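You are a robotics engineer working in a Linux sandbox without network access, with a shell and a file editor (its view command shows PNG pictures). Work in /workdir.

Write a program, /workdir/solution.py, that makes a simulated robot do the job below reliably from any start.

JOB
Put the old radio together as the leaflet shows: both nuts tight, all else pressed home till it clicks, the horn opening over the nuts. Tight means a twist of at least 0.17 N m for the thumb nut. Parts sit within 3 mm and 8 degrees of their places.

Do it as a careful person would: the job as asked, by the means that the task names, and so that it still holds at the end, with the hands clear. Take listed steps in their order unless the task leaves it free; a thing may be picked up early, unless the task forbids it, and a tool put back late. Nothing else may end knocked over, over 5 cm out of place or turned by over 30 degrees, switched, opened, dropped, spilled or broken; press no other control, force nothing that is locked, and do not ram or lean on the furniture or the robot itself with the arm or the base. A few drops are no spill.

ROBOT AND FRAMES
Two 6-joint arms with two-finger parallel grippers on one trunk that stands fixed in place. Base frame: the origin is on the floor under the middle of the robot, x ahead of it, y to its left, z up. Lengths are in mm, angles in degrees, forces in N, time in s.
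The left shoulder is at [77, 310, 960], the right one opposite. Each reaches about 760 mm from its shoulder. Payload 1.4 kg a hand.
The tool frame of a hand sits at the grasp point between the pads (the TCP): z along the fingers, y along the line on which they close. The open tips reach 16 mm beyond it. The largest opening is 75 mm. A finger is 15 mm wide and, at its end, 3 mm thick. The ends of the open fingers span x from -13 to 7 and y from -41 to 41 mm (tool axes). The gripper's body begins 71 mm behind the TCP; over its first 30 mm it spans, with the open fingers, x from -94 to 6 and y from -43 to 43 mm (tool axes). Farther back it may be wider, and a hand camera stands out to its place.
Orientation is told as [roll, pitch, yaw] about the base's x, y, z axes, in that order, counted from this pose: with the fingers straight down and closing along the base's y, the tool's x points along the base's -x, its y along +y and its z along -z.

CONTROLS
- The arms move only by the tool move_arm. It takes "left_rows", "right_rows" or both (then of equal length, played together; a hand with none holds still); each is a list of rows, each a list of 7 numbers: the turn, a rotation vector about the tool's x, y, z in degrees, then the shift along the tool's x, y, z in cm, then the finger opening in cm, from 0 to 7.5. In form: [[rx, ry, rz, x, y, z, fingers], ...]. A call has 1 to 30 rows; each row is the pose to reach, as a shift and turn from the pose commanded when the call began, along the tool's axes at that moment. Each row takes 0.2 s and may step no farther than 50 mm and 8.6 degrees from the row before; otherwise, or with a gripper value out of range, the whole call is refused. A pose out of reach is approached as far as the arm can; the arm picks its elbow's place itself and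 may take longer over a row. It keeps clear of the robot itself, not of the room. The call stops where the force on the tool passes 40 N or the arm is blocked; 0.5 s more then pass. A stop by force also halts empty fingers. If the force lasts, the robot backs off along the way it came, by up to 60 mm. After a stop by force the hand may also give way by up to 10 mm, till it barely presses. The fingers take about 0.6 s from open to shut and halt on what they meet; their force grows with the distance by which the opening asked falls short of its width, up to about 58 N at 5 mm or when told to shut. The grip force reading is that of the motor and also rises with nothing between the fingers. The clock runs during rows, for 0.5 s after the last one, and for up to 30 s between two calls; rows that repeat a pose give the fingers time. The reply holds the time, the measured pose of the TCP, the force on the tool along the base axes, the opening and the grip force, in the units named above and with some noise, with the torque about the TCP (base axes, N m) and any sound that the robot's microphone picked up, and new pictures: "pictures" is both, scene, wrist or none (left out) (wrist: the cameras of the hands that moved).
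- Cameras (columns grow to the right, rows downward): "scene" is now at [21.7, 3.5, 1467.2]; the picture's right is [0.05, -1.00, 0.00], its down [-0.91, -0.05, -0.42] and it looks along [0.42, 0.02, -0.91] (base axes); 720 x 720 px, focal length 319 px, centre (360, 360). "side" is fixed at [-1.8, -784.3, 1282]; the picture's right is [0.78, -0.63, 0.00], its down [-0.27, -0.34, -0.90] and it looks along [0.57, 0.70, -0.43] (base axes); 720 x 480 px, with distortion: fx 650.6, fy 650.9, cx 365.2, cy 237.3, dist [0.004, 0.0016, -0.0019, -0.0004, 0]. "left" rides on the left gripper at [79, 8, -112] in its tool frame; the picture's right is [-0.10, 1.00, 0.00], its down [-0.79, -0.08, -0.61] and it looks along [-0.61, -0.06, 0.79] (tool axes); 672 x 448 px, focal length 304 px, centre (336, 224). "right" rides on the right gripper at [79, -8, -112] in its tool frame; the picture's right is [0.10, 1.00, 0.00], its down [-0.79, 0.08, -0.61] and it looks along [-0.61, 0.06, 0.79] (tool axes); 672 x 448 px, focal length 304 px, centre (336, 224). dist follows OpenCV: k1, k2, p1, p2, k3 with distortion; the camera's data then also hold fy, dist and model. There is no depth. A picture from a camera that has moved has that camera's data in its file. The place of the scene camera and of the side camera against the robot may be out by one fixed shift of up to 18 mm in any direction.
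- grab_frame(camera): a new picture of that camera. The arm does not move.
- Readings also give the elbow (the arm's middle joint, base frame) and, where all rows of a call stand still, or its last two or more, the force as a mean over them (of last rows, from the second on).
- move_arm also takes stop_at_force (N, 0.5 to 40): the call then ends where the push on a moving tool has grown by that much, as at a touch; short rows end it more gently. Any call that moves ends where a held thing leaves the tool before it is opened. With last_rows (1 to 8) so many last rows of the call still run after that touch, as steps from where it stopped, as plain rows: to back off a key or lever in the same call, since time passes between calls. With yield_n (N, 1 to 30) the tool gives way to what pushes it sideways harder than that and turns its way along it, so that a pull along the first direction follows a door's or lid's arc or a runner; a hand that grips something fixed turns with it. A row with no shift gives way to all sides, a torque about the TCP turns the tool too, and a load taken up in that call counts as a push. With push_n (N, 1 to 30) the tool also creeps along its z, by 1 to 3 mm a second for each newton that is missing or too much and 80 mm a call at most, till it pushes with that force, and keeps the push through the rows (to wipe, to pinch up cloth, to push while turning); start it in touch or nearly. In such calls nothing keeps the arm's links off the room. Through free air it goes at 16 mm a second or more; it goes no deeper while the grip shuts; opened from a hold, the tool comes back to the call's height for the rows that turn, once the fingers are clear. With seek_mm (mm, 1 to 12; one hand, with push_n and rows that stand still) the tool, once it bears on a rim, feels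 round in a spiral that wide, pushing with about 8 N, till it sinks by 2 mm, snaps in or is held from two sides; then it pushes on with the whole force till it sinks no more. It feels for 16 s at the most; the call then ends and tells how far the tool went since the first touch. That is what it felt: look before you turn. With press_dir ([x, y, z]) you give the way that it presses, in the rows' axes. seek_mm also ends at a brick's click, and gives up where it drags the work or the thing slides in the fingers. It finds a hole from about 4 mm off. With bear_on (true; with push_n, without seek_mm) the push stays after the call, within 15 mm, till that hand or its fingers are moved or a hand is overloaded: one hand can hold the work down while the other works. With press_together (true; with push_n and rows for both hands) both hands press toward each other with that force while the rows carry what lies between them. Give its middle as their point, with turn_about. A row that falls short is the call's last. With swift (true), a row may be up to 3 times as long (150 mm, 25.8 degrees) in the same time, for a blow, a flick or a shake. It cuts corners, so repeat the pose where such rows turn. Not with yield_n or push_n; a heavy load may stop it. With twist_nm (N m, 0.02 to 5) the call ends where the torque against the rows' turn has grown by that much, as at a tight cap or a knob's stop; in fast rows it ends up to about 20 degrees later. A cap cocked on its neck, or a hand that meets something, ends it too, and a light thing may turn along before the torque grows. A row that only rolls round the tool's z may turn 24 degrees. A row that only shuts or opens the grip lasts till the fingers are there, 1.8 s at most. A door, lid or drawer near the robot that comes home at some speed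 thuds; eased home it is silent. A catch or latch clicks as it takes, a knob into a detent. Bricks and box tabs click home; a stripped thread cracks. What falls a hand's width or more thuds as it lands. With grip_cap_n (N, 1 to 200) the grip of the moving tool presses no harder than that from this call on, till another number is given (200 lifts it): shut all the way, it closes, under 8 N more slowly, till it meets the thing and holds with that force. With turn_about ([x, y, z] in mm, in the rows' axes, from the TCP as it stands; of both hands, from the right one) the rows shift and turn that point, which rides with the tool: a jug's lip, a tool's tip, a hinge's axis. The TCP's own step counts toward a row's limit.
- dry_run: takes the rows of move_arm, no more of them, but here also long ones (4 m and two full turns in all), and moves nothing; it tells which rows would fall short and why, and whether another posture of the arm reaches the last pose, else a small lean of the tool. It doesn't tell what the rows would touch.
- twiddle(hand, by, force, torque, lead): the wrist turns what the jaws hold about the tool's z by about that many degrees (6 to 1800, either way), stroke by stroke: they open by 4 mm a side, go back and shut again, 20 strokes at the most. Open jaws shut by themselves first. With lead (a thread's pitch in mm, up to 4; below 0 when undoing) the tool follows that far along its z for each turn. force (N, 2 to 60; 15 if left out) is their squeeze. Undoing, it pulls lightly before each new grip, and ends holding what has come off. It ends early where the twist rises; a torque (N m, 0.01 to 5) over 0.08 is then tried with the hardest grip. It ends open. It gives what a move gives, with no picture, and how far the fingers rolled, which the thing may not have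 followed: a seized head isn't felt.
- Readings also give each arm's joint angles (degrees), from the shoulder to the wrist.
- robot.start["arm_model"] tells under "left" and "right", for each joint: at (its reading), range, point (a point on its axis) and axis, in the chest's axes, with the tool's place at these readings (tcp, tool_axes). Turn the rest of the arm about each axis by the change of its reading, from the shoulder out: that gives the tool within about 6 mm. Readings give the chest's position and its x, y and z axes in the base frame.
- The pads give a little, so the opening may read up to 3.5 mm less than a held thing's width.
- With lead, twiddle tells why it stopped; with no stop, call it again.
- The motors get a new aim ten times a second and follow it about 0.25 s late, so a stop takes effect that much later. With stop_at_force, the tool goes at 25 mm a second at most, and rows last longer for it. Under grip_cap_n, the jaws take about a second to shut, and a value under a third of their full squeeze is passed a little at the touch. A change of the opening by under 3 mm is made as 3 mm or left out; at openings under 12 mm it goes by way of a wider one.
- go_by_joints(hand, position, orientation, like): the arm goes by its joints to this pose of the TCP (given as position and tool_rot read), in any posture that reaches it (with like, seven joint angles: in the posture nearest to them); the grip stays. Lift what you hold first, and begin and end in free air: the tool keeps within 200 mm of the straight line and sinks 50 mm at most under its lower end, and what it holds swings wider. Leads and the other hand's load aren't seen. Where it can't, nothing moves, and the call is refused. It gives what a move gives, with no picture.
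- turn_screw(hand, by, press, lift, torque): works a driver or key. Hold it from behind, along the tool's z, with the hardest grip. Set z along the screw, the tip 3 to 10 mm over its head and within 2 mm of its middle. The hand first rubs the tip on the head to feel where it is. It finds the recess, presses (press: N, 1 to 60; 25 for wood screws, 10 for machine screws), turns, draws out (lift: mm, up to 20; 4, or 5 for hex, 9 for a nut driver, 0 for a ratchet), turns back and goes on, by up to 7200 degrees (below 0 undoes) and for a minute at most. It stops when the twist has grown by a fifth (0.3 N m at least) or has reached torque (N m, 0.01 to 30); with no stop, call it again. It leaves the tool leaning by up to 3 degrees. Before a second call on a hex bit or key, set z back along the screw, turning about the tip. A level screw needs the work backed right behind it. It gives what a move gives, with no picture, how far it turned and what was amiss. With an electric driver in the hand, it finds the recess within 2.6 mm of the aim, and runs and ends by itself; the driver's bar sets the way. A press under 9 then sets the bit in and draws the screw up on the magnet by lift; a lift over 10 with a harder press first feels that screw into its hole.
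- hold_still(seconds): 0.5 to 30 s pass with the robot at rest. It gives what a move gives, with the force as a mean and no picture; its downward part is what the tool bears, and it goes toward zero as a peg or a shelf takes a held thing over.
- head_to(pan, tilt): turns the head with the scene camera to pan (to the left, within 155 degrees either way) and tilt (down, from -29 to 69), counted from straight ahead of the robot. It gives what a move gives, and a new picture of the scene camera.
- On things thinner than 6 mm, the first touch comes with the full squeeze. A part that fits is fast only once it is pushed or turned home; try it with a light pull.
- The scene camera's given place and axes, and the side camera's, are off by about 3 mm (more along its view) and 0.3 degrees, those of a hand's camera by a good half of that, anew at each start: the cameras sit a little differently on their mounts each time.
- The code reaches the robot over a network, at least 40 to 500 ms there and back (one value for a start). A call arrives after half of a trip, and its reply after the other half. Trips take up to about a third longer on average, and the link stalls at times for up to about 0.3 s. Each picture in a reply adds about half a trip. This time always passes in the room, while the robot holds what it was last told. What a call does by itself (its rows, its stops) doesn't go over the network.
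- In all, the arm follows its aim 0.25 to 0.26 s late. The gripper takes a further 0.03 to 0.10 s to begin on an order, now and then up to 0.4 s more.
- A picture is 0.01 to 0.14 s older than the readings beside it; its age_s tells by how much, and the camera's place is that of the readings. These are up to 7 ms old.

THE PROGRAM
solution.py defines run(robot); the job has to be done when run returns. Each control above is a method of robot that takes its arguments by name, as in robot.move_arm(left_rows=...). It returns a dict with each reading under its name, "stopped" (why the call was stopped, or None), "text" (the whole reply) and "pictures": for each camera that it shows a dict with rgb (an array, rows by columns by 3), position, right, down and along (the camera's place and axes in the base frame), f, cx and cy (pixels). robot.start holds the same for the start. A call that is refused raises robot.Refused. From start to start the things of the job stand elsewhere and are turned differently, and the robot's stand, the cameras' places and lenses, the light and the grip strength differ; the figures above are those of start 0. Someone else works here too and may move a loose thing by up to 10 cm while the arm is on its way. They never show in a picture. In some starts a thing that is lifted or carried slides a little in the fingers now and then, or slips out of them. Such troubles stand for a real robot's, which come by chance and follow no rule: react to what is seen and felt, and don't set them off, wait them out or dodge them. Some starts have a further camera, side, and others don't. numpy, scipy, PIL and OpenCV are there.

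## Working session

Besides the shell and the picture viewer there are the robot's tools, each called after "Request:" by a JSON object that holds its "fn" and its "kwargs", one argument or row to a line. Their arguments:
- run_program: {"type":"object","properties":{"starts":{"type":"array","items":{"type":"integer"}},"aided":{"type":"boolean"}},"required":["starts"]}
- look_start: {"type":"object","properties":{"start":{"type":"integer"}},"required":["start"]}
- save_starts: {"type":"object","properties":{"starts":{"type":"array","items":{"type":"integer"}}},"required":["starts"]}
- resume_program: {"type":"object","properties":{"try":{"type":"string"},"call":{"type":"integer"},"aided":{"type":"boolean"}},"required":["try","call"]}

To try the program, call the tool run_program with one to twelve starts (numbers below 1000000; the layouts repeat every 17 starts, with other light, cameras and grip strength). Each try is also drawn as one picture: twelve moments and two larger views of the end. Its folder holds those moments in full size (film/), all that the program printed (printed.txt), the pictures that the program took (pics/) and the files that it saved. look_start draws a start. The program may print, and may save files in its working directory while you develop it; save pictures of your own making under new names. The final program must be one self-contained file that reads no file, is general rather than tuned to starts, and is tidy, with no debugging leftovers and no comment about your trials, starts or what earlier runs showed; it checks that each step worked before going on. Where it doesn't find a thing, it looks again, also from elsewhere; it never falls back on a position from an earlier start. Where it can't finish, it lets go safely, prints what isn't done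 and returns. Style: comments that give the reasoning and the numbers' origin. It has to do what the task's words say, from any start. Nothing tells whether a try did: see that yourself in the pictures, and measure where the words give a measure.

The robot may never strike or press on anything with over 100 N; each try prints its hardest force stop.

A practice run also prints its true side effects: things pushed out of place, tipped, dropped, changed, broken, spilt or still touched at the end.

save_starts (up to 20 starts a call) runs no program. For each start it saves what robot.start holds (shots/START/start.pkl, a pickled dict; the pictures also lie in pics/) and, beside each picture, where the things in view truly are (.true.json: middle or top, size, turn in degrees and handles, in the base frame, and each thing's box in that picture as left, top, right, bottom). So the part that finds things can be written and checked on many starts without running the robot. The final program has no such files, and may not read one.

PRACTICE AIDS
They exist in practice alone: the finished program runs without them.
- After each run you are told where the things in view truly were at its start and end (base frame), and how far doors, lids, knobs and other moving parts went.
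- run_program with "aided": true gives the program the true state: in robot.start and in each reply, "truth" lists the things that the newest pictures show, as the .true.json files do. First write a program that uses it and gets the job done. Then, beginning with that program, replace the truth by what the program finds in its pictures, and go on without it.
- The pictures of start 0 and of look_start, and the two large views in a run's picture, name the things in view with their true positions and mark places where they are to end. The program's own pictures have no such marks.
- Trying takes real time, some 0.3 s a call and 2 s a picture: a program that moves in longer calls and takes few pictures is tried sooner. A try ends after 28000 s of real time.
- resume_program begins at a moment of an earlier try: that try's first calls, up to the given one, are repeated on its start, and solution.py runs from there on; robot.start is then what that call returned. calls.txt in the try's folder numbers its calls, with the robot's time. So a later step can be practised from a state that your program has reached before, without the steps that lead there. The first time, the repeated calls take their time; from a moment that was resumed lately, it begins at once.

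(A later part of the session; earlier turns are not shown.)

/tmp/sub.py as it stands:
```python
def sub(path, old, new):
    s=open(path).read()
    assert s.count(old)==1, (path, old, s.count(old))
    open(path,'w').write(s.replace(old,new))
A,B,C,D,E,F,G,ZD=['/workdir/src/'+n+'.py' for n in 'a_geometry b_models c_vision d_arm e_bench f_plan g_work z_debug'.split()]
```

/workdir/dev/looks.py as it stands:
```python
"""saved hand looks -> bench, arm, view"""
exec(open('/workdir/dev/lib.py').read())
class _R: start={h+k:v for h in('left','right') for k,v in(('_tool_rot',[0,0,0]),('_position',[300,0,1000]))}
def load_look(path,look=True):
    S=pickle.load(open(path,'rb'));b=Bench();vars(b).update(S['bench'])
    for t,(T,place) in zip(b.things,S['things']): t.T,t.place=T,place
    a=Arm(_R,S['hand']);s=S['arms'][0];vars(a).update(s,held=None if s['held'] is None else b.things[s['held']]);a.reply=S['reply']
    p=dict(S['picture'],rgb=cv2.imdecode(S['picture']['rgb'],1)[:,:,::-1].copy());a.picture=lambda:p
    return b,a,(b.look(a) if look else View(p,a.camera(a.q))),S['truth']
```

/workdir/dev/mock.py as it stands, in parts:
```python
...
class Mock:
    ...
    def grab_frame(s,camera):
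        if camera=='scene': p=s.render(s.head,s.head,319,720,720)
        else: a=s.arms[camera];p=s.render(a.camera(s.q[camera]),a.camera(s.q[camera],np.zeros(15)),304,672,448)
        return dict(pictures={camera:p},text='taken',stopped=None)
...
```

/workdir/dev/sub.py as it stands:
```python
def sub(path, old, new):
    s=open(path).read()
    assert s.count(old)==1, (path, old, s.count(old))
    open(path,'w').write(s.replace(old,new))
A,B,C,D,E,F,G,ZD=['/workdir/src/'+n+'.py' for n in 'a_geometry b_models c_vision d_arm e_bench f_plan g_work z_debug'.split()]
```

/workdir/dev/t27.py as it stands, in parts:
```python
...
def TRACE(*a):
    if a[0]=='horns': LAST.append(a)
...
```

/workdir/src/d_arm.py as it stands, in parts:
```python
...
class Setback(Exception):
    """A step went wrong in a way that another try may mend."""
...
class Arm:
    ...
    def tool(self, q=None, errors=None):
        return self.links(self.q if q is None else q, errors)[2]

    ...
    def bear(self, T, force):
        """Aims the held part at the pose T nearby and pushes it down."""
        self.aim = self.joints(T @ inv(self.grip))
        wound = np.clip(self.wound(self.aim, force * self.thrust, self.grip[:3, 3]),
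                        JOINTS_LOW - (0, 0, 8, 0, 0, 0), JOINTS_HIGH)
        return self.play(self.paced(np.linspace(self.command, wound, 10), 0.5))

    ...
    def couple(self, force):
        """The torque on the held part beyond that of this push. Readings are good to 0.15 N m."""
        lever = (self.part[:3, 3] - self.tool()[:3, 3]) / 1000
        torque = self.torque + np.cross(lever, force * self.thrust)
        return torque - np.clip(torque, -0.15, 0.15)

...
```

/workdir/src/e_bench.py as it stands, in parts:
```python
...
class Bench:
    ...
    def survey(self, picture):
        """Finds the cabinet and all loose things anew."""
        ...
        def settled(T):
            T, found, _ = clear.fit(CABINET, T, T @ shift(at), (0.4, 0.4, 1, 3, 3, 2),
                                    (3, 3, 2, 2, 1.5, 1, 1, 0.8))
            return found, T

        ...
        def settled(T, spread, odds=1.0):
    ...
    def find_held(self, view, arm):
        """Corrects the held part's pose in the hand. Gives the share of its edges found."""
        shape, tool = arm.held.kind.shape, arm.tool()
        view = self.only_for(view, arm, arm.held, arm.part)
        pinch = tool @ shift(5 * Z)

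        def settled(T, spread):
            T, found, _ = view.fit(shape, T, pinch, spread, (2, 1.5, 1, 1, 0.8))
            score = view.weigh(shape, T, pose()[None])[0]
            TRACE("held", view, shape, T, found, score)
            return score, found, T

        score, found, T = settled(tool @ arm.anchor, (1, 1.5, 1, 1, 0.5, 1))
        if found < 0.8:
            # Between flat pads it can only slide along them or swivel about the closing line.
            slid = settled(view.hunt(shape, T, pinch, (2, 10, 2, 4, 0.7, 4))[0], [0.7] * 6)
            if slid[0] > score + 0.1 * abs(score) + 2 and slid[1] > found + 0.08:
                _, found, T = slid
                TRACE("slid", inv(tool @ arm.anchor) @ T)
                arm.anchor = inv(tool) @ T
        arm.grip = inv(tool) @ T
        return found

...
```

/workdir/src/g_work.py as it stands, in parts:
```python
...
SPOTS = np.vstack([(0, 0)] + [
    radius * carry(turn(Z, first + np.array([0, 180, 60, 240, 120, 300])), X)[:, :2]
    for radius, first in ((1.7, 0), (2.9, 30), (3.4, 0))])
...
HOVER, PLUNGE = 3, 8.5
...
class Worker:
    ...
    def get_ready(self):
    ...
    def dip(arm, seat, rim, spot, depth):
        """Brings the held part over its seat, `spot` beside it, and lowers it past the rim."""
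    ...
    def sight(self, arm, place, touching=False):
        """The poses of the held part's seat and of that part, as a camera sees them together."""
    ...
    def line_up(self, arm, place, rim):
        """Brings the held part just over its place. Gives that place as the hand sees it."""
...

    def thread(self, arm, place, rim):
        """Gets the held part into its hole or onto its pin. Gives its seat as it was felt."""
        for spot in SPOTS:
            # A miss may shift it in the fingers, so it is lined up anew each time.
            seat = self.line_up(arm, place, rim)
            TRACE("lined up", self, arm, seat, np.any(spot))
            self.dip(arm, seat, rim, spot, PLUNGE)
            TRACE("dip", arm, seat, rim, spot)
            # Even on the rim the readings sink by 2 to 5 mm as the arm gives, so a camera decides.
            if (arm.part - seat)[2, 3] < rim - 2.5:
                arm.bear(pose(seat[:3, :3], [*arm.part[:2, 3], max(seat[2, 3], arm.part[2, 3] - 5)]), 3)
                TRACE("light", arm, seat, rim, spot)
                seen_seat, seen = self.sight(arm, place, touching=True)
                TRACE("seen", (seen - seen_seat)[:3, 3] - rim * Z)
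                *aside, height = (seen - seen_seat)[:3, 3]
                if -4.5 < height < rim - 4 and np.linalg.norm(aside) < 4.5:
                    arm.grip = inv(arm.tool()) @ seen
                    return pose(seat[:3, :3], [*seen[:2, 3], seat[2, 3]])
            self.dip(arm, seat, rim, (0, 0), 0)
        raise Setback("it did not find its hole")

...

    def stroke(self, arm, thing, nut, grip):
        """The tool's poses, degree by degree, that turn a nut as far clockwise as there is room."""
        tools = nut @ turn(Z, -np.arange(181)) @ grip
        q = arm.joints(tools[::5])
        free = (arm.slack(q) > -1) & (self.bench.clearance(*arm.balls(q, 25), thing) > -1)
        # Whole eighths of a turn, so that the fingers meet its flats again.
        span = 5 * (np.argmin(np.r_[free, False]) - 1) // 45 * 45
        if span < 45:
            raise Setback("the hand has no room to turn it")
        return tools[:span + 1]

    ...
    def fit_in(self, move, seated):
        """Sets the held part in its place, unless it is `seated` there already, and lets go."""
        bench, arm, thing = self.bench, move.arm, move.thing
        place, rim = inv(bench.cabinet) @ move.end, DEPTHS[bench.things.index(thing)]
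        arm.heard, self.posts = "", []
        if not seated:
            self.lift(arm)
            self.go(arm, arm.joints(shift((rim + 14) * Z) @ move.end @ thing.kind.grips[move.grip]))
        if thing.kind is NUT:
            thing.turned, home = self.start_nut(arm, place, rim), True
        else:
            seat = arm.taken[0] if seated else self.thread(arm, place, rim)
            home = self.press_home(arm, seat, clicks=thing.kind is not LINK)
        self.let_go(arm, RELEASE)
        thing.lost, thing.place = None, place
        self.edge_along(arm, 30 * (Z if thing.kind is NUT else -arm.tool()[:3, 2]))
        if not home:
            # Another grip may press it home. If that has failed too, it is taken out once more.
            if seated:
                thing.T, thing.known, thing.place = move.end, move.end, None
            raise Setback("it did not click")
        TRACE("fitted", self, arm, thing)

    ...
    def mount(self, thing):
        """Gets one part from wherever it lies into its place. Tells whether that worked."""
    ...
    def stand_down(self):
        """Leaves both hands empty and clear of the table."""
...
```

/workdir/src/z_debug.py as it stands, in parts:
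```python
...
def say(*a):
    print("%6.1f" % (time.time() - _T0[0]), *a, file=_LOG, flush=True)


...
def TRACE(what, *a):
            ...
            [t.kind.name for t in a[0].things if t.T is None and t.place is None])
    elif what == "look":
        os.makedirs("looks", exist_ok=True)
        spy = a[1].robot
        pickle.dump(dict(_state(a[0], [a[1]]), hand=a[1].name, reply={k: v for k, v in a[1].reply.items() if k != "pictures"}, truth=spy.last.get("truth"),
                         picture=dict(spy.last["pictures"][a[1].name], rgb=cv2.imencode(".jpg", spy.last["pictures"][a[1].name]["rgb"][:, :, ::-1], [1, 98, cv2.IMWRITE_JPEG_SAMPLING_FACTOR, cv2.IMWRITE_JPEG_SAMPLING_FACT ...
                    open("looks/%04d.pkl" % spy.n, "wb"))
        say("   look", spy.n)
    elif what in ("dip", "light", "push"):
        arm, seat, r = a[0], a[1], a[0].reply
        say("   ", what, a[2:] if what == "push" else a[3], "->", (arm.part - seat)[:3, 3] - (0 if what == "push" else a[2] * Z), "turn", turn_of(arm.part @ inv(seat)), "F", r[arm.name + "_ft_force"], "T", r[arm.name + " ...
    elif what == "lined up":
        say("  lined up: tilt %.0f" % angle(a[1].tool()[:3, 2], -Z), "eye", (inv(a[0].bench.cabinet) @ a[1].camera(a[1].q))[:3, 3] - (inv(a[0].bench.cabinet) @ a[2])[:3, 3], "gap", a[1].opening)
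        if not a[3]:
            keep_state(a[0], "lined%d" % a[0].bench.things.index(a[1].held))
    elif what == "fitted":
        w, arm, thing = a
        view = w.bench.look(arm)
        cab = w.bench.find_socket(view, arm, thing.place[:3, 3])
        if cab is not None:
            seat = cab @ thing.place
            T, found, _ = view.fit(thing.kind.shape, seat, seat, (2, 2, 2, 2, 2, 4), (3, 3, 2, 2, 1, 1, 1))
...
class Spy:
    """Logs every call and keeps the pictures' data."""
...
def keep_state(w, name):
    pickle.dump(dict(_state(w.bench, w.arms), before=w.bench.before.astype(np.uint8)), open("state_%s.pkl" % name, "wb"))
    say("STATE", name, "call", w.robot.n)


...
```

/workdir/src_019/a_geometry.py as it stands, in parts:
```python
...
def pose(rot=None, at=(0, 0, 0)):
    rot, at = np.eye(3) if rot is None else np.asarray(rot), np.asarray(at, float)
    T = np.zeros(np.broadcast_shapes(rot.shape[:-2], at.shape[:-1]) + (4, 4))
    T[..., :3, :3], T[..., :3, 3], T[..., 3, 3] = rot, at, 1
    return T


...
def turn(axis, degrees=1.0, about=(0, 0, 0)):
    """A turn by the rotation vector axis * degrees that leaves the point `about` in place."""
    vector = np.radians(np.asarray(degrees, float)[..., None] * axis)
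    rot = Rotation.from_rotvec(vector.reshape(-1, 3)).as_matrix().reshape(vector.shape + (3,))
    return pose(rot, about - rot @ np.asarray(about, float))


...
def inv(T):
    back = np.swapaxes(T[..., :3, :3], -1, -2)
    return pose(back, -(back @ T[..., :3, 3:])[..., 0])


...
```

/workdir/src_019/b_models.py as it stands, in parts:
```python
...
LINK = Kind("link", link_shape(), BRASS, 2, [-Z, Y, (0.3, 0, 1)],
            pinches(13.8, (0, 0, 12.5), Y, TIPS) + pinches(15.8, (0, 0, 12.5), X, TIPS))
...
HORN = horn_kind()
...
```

```bash
cd /workdir; cat > /tmp/e3.py <<'EOF'
exec(open('/workdir/dev/sub.py').read())
s=open(G).read()
a=s.index('    def thread(self');b=s.index('    def stroke(self')
s=s[:a]+'''    def depth(self, arm, place, rim):
        """How far past the rim a camera sees the held part; 0 if it has gone down beside it."""
        seat, part = self.sight(arm, place, touching=True)
        arm.grip, (*aside, height) = inv(arm.tool()) @ part, (part - seat)[:3, 3]
        TRACE("seen", (part - seat)[:3, 3] - rim * Z)
        return (rim - height) * (np.linalg.norm(aside) < 4.5 and height > -4.5)

    def plug_in(self, arm, place, rim):
        """Gets the held part into its hole or onto its pins and presses. Tells if it is home."""
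        # On the rim a part seems up to 2.6 mm low, and a valve meets its springs 3 to 5 mm down.
        # The link has no click to vouch for it, but drops all of its 11 mm.
        least = 6.5 if arm.held.kind is LINK else 2.9
        for spot in SPOTS:
            # A miss may shift it in the fingers, so it is lined up anew each time.
            seat = self.line_up(arm, place, rim)
            TRACE("lined up", self, arm, seat, np.any(spot))
            self.dip(arm, seat, rim, spot, PLUNGE)
            TRACE("dip", arm, seat, rim, spot)
            arm.bear(pose(seat[:3, :3], [*arm.part[:2, 3], max(seat[2, 3], arm.part[2, 3] - 5)]), 2.5)
            TRACE("light", arm, seat, rim, spot)
            # Even on the rim the readings sink by 2 to 5 mm as the arm gives, so a camera decides.
            if self.depth(arm, place, rim) > least:
                if self.press_home(arm, pose(seat[:3, :3], [*arm.part[:2, 3], seat[2, 3]])):
                    return True
                if self.depth(arm, place, rim) > least:
                    return False
            self.dip(arm, seat, rim, (0, 0), 0)
        raise Setback("it did not find its hole")

    @staticmethod
    def press_home(arm, seat):
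        """Pushes harder and harder till it clicks; the task names 6 to 30 N. Tells if it is home."""
        aim, upright, clicks = seat, seat @ inv(arm.grip), arm.held.kind is not LINK
        for force in range(5, 36 if clicks else 6, 2):
            if "snap" in arm.heard or not arm.bear(aim, force):
                break
            TRACE("push", arm, seat, force)
            # It clicks only if it stands within 2 or 3 degrees of upright. So the hand gives way
            # to the couple on it, and makes up for drifting sideways as the wrist winds up.
            seat = turn(arm.couple(force), 1, seat[:3, 3]) @ seat
            drift = (arm.strained - upright)[:3, 3] * (1, 1, 0)
            aim = pose(seat[:3, :3], aim[:3, 3] - 0.7 * drift)
        for force in (3, 0):
            arm.bear(seat, force)
        TRACE("push", arm, seat, 0)
        return not clicks or "snap" in arm.heard

'''+s[b:]
open(G,'w').write(s)
sub(G, '''            seat = arm.taken[0] if seated else self.thread(arm, place, rim)
            home = self.press_home(arm, seat, clicks=thing.kind is not LINK)
''', '''            home = self.press_home(arm, arm.taken[0]) if seated else self.plug_in(arm, place, rim)
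''')
sub(E, '''        score, found, T = settled(tool @ arm.anchor, (1, 1.5, 1, 1, 0.5, 1))
        if found < 0.8:
''', '''        firm = (1, 1.5, 1, 1, 0.5, 1)
        score, found, T = settled(tool @ arm.anchor, firm)
        if found < 0.8 and arm.opening > 45:
            # Only a coil's ring is that wide, and it can roll between the pads.
            for rolled in [settled(T @ turn(X, roll, 51 * Z), firm) for roll in (-4, 4, -8, 8)]:
                if rolled[0] > score and rolled[1] > found + 0.06:
                    score, found, T = rolled
                    arm.anchor = inv(tool) @ T
        if found < 0.8:
''')
sub(ZD, '''    elif what in ("dip", "light", "push"):
        arm, seat, r = a[0], a[1], a[0].reply
''', '''    elif what in ("dip", "light", "push"):
        arm, seat, r = a[0], a[1], a[0].reply
        if what == "push" and arm.held.kind is HORN and "truth" in arm.robot.start:
            truth = arm.robot.grab_frame(camera="left" if arm.name == "right" else "right").get("truth") or []
            a += ([(t["centre"], t["yaw"], t["tilt"]) for t in truth if "horn" in t["name"]], (arm.strained - seat @ inv(arm.grip))[:3, 3])
''')
EOF
python /tmp/e3.py; cat > dev/x9.py <<'EOF'

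PATIENCE = 4


def run(robot):
    w = Worker(Spy(robot))
    w.get_ready()
    keep_state(w, "ready")
    for n in (8, 10, 11):
        thing = w.bench.things[n]
        say("STEP", n, thing.kind.name)
        say("RESULT", n, w.mount(thing))
    w.stand_down()
    w.survey()
EOF
python dev/t32.py 2>&1 | tail -22; sed -n 1,200p dev/mock.py | head -120
```

```text
019_start34/looks/0579.pkl gap 49.6 slant   0.0 at0 0.76 327 | by found 0.76 327 roll 0.0 | by score 0.76 327 roll 0.0
019_start34/looks/0582.pkl gap 49.6 slant   0.0 at0 0.50 200 | by found 0.50 200 roll -0.2 | by score 0.49 204 roll -0.4
019_start34/looks/0609.pkl gap 49.6 slant   0.0 at0 0.85 332 | by found 0.86 331 roll -2.0 | by score 0.85 332 roll -1.8
019_start34/looks/0611.pkl gap 49.6 slant   0.0 at0 0.86 90 | by found 0.90 93 roll -2.7 | by score 0.89 95 roll -2.1
019_start35/looks/0479.pkl gap 49.1 slant  40.0 at0 0.83 316 | by found 0.87 313 roll 2.7 | by score 0.83 316 roll 2.1
019_start35/looks/0481.pkl gap 49.1 slant  40.0 at0 0.85 342 | by found 0.87 339 roll 2.5 | by score 0.85 342 roll 2.1
019_start35/looks/0578.pkl gap 48.9 slant  20.0 at0 0.85 322 | by found 0.85 322 roll -0.8 | by score 0.85 322 roll -0.8
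019_start35/looks/0606.pkl gap 48.4 slant  20.0 at0 0.85 335 | by found 0.85 335 roll 0.3 | by score 0.85 335 roll 0.3
019_start35/looks/0580.pkl gap 48.9 slant  20.0 at0 0.74 238 | by found 0.74 238 roll -0.7 | by score 0.72 240 roll -0.8
019_start35/looks/0609.pkl gap 48.4 slant  20.0 at0 0.79 88 | by found 0.82 90 roll 0.6 | by score 0.82 90 roll 0.6
019_start36/looks/0681.pkl gap 49.9 slant  40.0 at0 0.73 262 | by found 0.83 265 roll 8.5 | by score 0.82 268 roll 6.8
019_start36/looks/0683.pkl gap 49.9 slant  40.0 at0 0.74 266 | by found 0.82 280 roll 6.1 | by score 0.82 280 roll 6.1
019_start36/looks/0730.pkl gap 49.7 slant   0.0 at0 0.84 200 | by found 0.87 205 roll 1.7 | by score 0.87 205 roll 1.7
019_start36/looks/0732.pkl gap 49.7 slant   0.0 at0 0.73 241 | by found 0.73 237 roll 1.5 | by score 0.73 241 roll 0.8
019_start36/looks/0759.pkl gap 49.7 slant   0.0 at0 0.94 343 | by found 0.94 339 roll 0.4 | by score 0.93 346 roll 0.7
019_start36/looks/0773.pkl gap 49.7 slant   0.0 at0 0.85 330 | by found 0.85 330 roll -0.6 | by score 0.77 336 roll -0.8
019_start36/looks/0761.pkl gap 49.7 slant   0.0 at0 0.89 349 | by found 0.90 349 roll 0.9 | by score 0.89 349 roll 0.7
019_start36/looks/0775.pkl gap 49.7 slant   0.0 at0 0.73 68 | by found 0.77 67 roll -0.7 | by score 0.50 68 roll -9.3
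019_start37/looks/0721.pkl gap 48.6 slant  20.0 at0 0.84 338 | by found 0.86 338 roll 1.2 | by score 0.84 338 roll 1.0
019_start37/looks/0724.pkl gap 48.6 slant  20.0 at0 0.77 218 | by found 0.78 214 roll 1.4 | by score 0.77 218 roll 1.3
019_start37/looks/0764.pkl gap 48.6 slant  20.0 at0 0.87 332 | by found 0.88 331 roll 0.6 | by score 0.87 332 roll 0.3
019_start37/looks/0767.pkl gap 48.6 slant  20.0 at0 0.76 70 | by found 0.79 71 roll 0.6 | by score 0.79 71 roll 0.6
"""crude kinematic stand-in for the robot, to catch slips of the pen: mock.py NN"""
import os,sys,glob,pickle,shutil,time,runpy
os.environ['OMP_NUM_THREADS']='1';os.environ['OPENBLAS_NUM_THREADS']='1'
exec(open('/workdir/dev/lib.py').read())
RGB=np.array([(200,160,110),(205,160,55),(45,42,42),(120,122,125),(190,60,60),(60,125,85),(60,100,170),(120,85,68),(225,215,185),(240,240,240),(70,68,70),(215,178,124)],float)
class Mock:
    class Refused(Exception): pass
    def __init__(s,n):
        d,p,truth=[a for a in scenes() if a[0][-2:]==n][0]
        s.cab,s.T=truth_poses(truth);s.rng=np.random.default_rng(1)
        class R: start={h+k:v for h in('left','right') for k,v in(('_tool_rot',[0,0,0]),('_position',[300,0,1000]))}
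        s.arms={h:Arm(R,h) for h in('left','right')};s.q={h:a.parked*[.5,1,1,1,1,1] for h,a in s.arms.items()}
        for a in s.arms.values(): a.errors[:6]=s.rng.normal(0,1.5,6);a.errors[9:12]=s.rng.normal(0,1,3)
        s.gap={h:75. for h in s.arms};s.held={};s.head=View(p).T;s.t=0;s.cmd={};s.turned={};s.start=s.reply()
    def reply(s,stopped=None,text=''):
        r=dict(stopped=stopped,text=text,t=s.t,pictures={})
        for h,a in s.arms.items():
            T=a.tool(s.q[h],np.zeros(15))
            r.update({h+'_position':T[:3,3].round(1).tolist(),h+'_tool_rot':Rotation.from_matrix((T@FINGERS_DOWN)[:3,:3]).as_euler('xyz',degrees=True).round(1).tolist(),h+'_finger_gap':s.gap[h],h+'_ft_force':[0,0,0],h+'_wrist_torque':[0,0,.6*(h in s.held and s.turned.get(s.held[h][0],0)>500)],h+'_grasp_force':0})
        return r
    def render(s,T,G,f,w,h):
        v=View(dict(rgb=np.zeros((h,w,3),np.uint8),f=f*2,cx=w,cy=h),T);px=np.stack(np.meshgrid(np.arange(2*w),np.arange(2*h)),-1)
        P=v.on_level(px,740);on=(P[...,0]>s.cab[0,3]-245)&(P[...,0]<950)&(np.abs(P[...,1]-s.cab[1,3])<600)
        im=np.where(on[...,None],RGB[0],(130,128,125)).astype(np.uint8);A=[]
        for sh,t in [(CABINET,s.cab)]+[(k.shape,t) for k,t in zip(KINDS,s.T)]:
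            face=((carry(inv(t),v.eye)-sh.points)*sh.normals).sum(1)>0;uv,d=v.project(carry(t,sh.points[face]));ok=(d>30)&(uv>0).all(1)&(uv<(2*w,2*h)).all(1)
            A.append(np.c_[uv,d,np.full(len(d),sh.fine),RGB[sh.colours[face]]*(.85+.15*(sh.normals[face]@t[2,:3]))[:,None]][ok])
        A=np.vstack(A);A=A[np.argsort(-A[:,2])]
        for u,vv,d,fi,r,g,b in A.tolist(): cv2.circle(im,(int(u*8),int(vv*8)),int(8*.66*fi*2*f/d),(r,g,b),-1,8,3)
        im=cv2.resize(im,(w,h),interpolation=cv2.INTER_AREA)
        return dict(rgb=im,f=f,cx=w/2,cy=h/2,position=G[:3,3],right=G[:3,0],down=G[:3,1],along=G[:3,2])
    def grab_frame(s,camera):
        if camera=='scene': p=s.render(s.head,s.head,319,720,720)
        else: a=s.arms[camera];p=s.render(a.camera(s.q[camera]),a.camera(s.q[camera],np.zeros(15)),304,672,448)
        return dict(pictures={camera:p},text='taken',stopped=None)
    def head_to(s,pan,tilt): return dict(s.reply(),pictures=s.grab_frame('scene')['pictures'])
    def hold_still(s,seconds): return s.reply()
    def move_arm(s,left_rows=None,right_rows=None,swift=False,**kw):
        h='left' if left_rows else 'right';rows=np.array(left_rows or right_rows);a=s.arms[h];assert len(rows)<=30 and (rows[:,6]<=7.5).all() and (rows[:,6]>=0).all()
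        M=np.concatenate([pose()[None],shift(rows[:,3:6]*10)@turn(rows[:,:3])]);k=3 if swift else 1
        assert np.linalg.norm(np.diff(M[:,:3,3],axis=0),axis=1).max()<=50*k and np.linalg.norm(turn_of(inv(M[:-1])@M[1:]),axis=1).max()<=8.6*k
        z=np.zeros(15);C=a.tool(s.cmd.get(h,s.q[h]),z);s.t+=.2*len(rows)+.8;heard=None
        for m,row in zip(M[1:],rows):
            before=a.tool(s.q[h]);s.cmd[h]=a.joints(C@m,z);s.q[h]=np.clip(s.q[h],s.cmd[h]-JOINT_PLAY,s.cmd[h]+JOINT_PLAY);g=row[6]*10;tool=a.tool(s.q[h])
            if h in s.held:
                i,G,w=s.held[h];was=before@G;now=tool@G
                n=min(range(12),key=lambda n:np.linalg.norm((carry(s.cab,SEATS[n][:3,3])-was[:3,3])[:2])+99*(PARTS[n] is not PARTS[i]));seat=s.cab@SEATS[n]
                if g<w and np.linalg.norm((seat-was)[:2,3])<4 and was[2,3]<seat[2,3]+DEPTHS[n]+1:
                    floor=seat[2,3]
                    if PARTS[i] is NUT:
                        d=-turn_of(now@inv(was))[2];s.turned[i]=s.turned.get(i,0)+d
                        floor+=max(0,7-s.turned[i]/100)
                        if s.turned[i]>700: now=turn(Z,2.5,now[:3,3])@now
                    if now[2,3]<floor or PARTS[i] is NUT and s.turned[i]>40:
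                        if now[2,3]<floor-14 and i not in s.turned and i>2: heard='snap';s.turned[i]=1
                        tool=pose(levelled(now)[:3,:3],np.r_[seat[:2,3],floor])@inv(G);s.q[h]=a.joints(tool)
                s.T[i]=tool@G
                if os.environ.get('V') and i==0: print(s.T[i][:3,2:].T.ravel(),now[:3,2:].T.ravel(),(a.tool(s.q[h])@G)[:3,2],s.q[h])
                if g>w: del s.held[h];s.T[i]=was
                else: g=w-1
            elif g<s.gap[h]-3:
                for i,k in enumerate(PARTS):
                    P=carry(inv(tool)@s.T[i],k.shape.points);P=P[(P[:,2]<16)&(P[:,2]>-20)&(P[:,0]<7)&(P[:,0]>-1-.85*(16-P[:,2]))&(np.abs(P[:,1])<s.gap[h]/2+1)]
                    if len(P)>5 and np.ptp(P[:,1])>g:
                        w=np.ptp(P[:,1]);s.held[h]=(i,shift(-(P[:,1].max()+P[:,1].min())/2*Y)@inv(tool)@s.T[i],w);g=w-1;break
            s.gap[h]=g
        r=s.reply()
        if heard: r['heard']=heard
        return r
d='/tmp/mock'+sys.argv[1]+('_start'+sys.argv[2] if sys.argv[2:] else '');shutil.rmtree(d,ignore_errors=True);os.makedirs(d);m=Mock(sys.argv[1]);os.chdir(d)
open('s.py','w').write(open('/workdir/solution.py').read().replace('if found > 0.7:','if found > 0.45:'));runpy.run_path('s.py')['run'](m)
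print('done',m.t)
```

```bash
cd /workdir && ls && wc -l src/*.py && cat dev/build.sh && cat dev/x9.py && cat dev/x6.py
```

```text
dev
pics
runs
shots
solution.py
src
src_016
src_018
src_019
start0
v
   280 src/a_geometry.py
   205 src/b_models.py
   280 src/c_vision.py
   293 src/d_arm.py
   486 src/e_bench.py
   321 src/f_plan.py
   644 src/g_work.py
   143 src/z_debug.py
  2652 total
#!/bin/bash
# build.sh [experiment file]  : debug build;   build.sh final : tidy build
cd /workdir
if [ "$1" = final ]; then cat src/[a-y]_*.py | grep -v '^ *TRACE(' > solution.py
else cat src/[a-y]_*.py src/z_debug.py $1 > solution.py; fi
python -m py_compile solution.py && rm -rf __pycache__ && wc -l solution.py

PATIENCE = 4


def run(robot):
    w = Worker(Spy(robot))
    w.get_ready()
    keep_state(w, "ready")
    for n in (8, 10, 11):
        thing = w.bench.things[n]
        say("STEP", n, thing.kind.name)
        say("RESULT", n, w.mount(thing))
    w.stand_down()
    w.survey()

PATIENCE = 3


def run(robot):
    w = Worker(Spy(robot))
    w.get_ready()
    keep_state(w, "ready")
    for n, thing in enumerate(w.bench.things[:12]):
        say("STEP", n, thing.kind.name)
        say("RESULT", n, w.mount(thing))
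    w.stand_down()
    w.survey()
```

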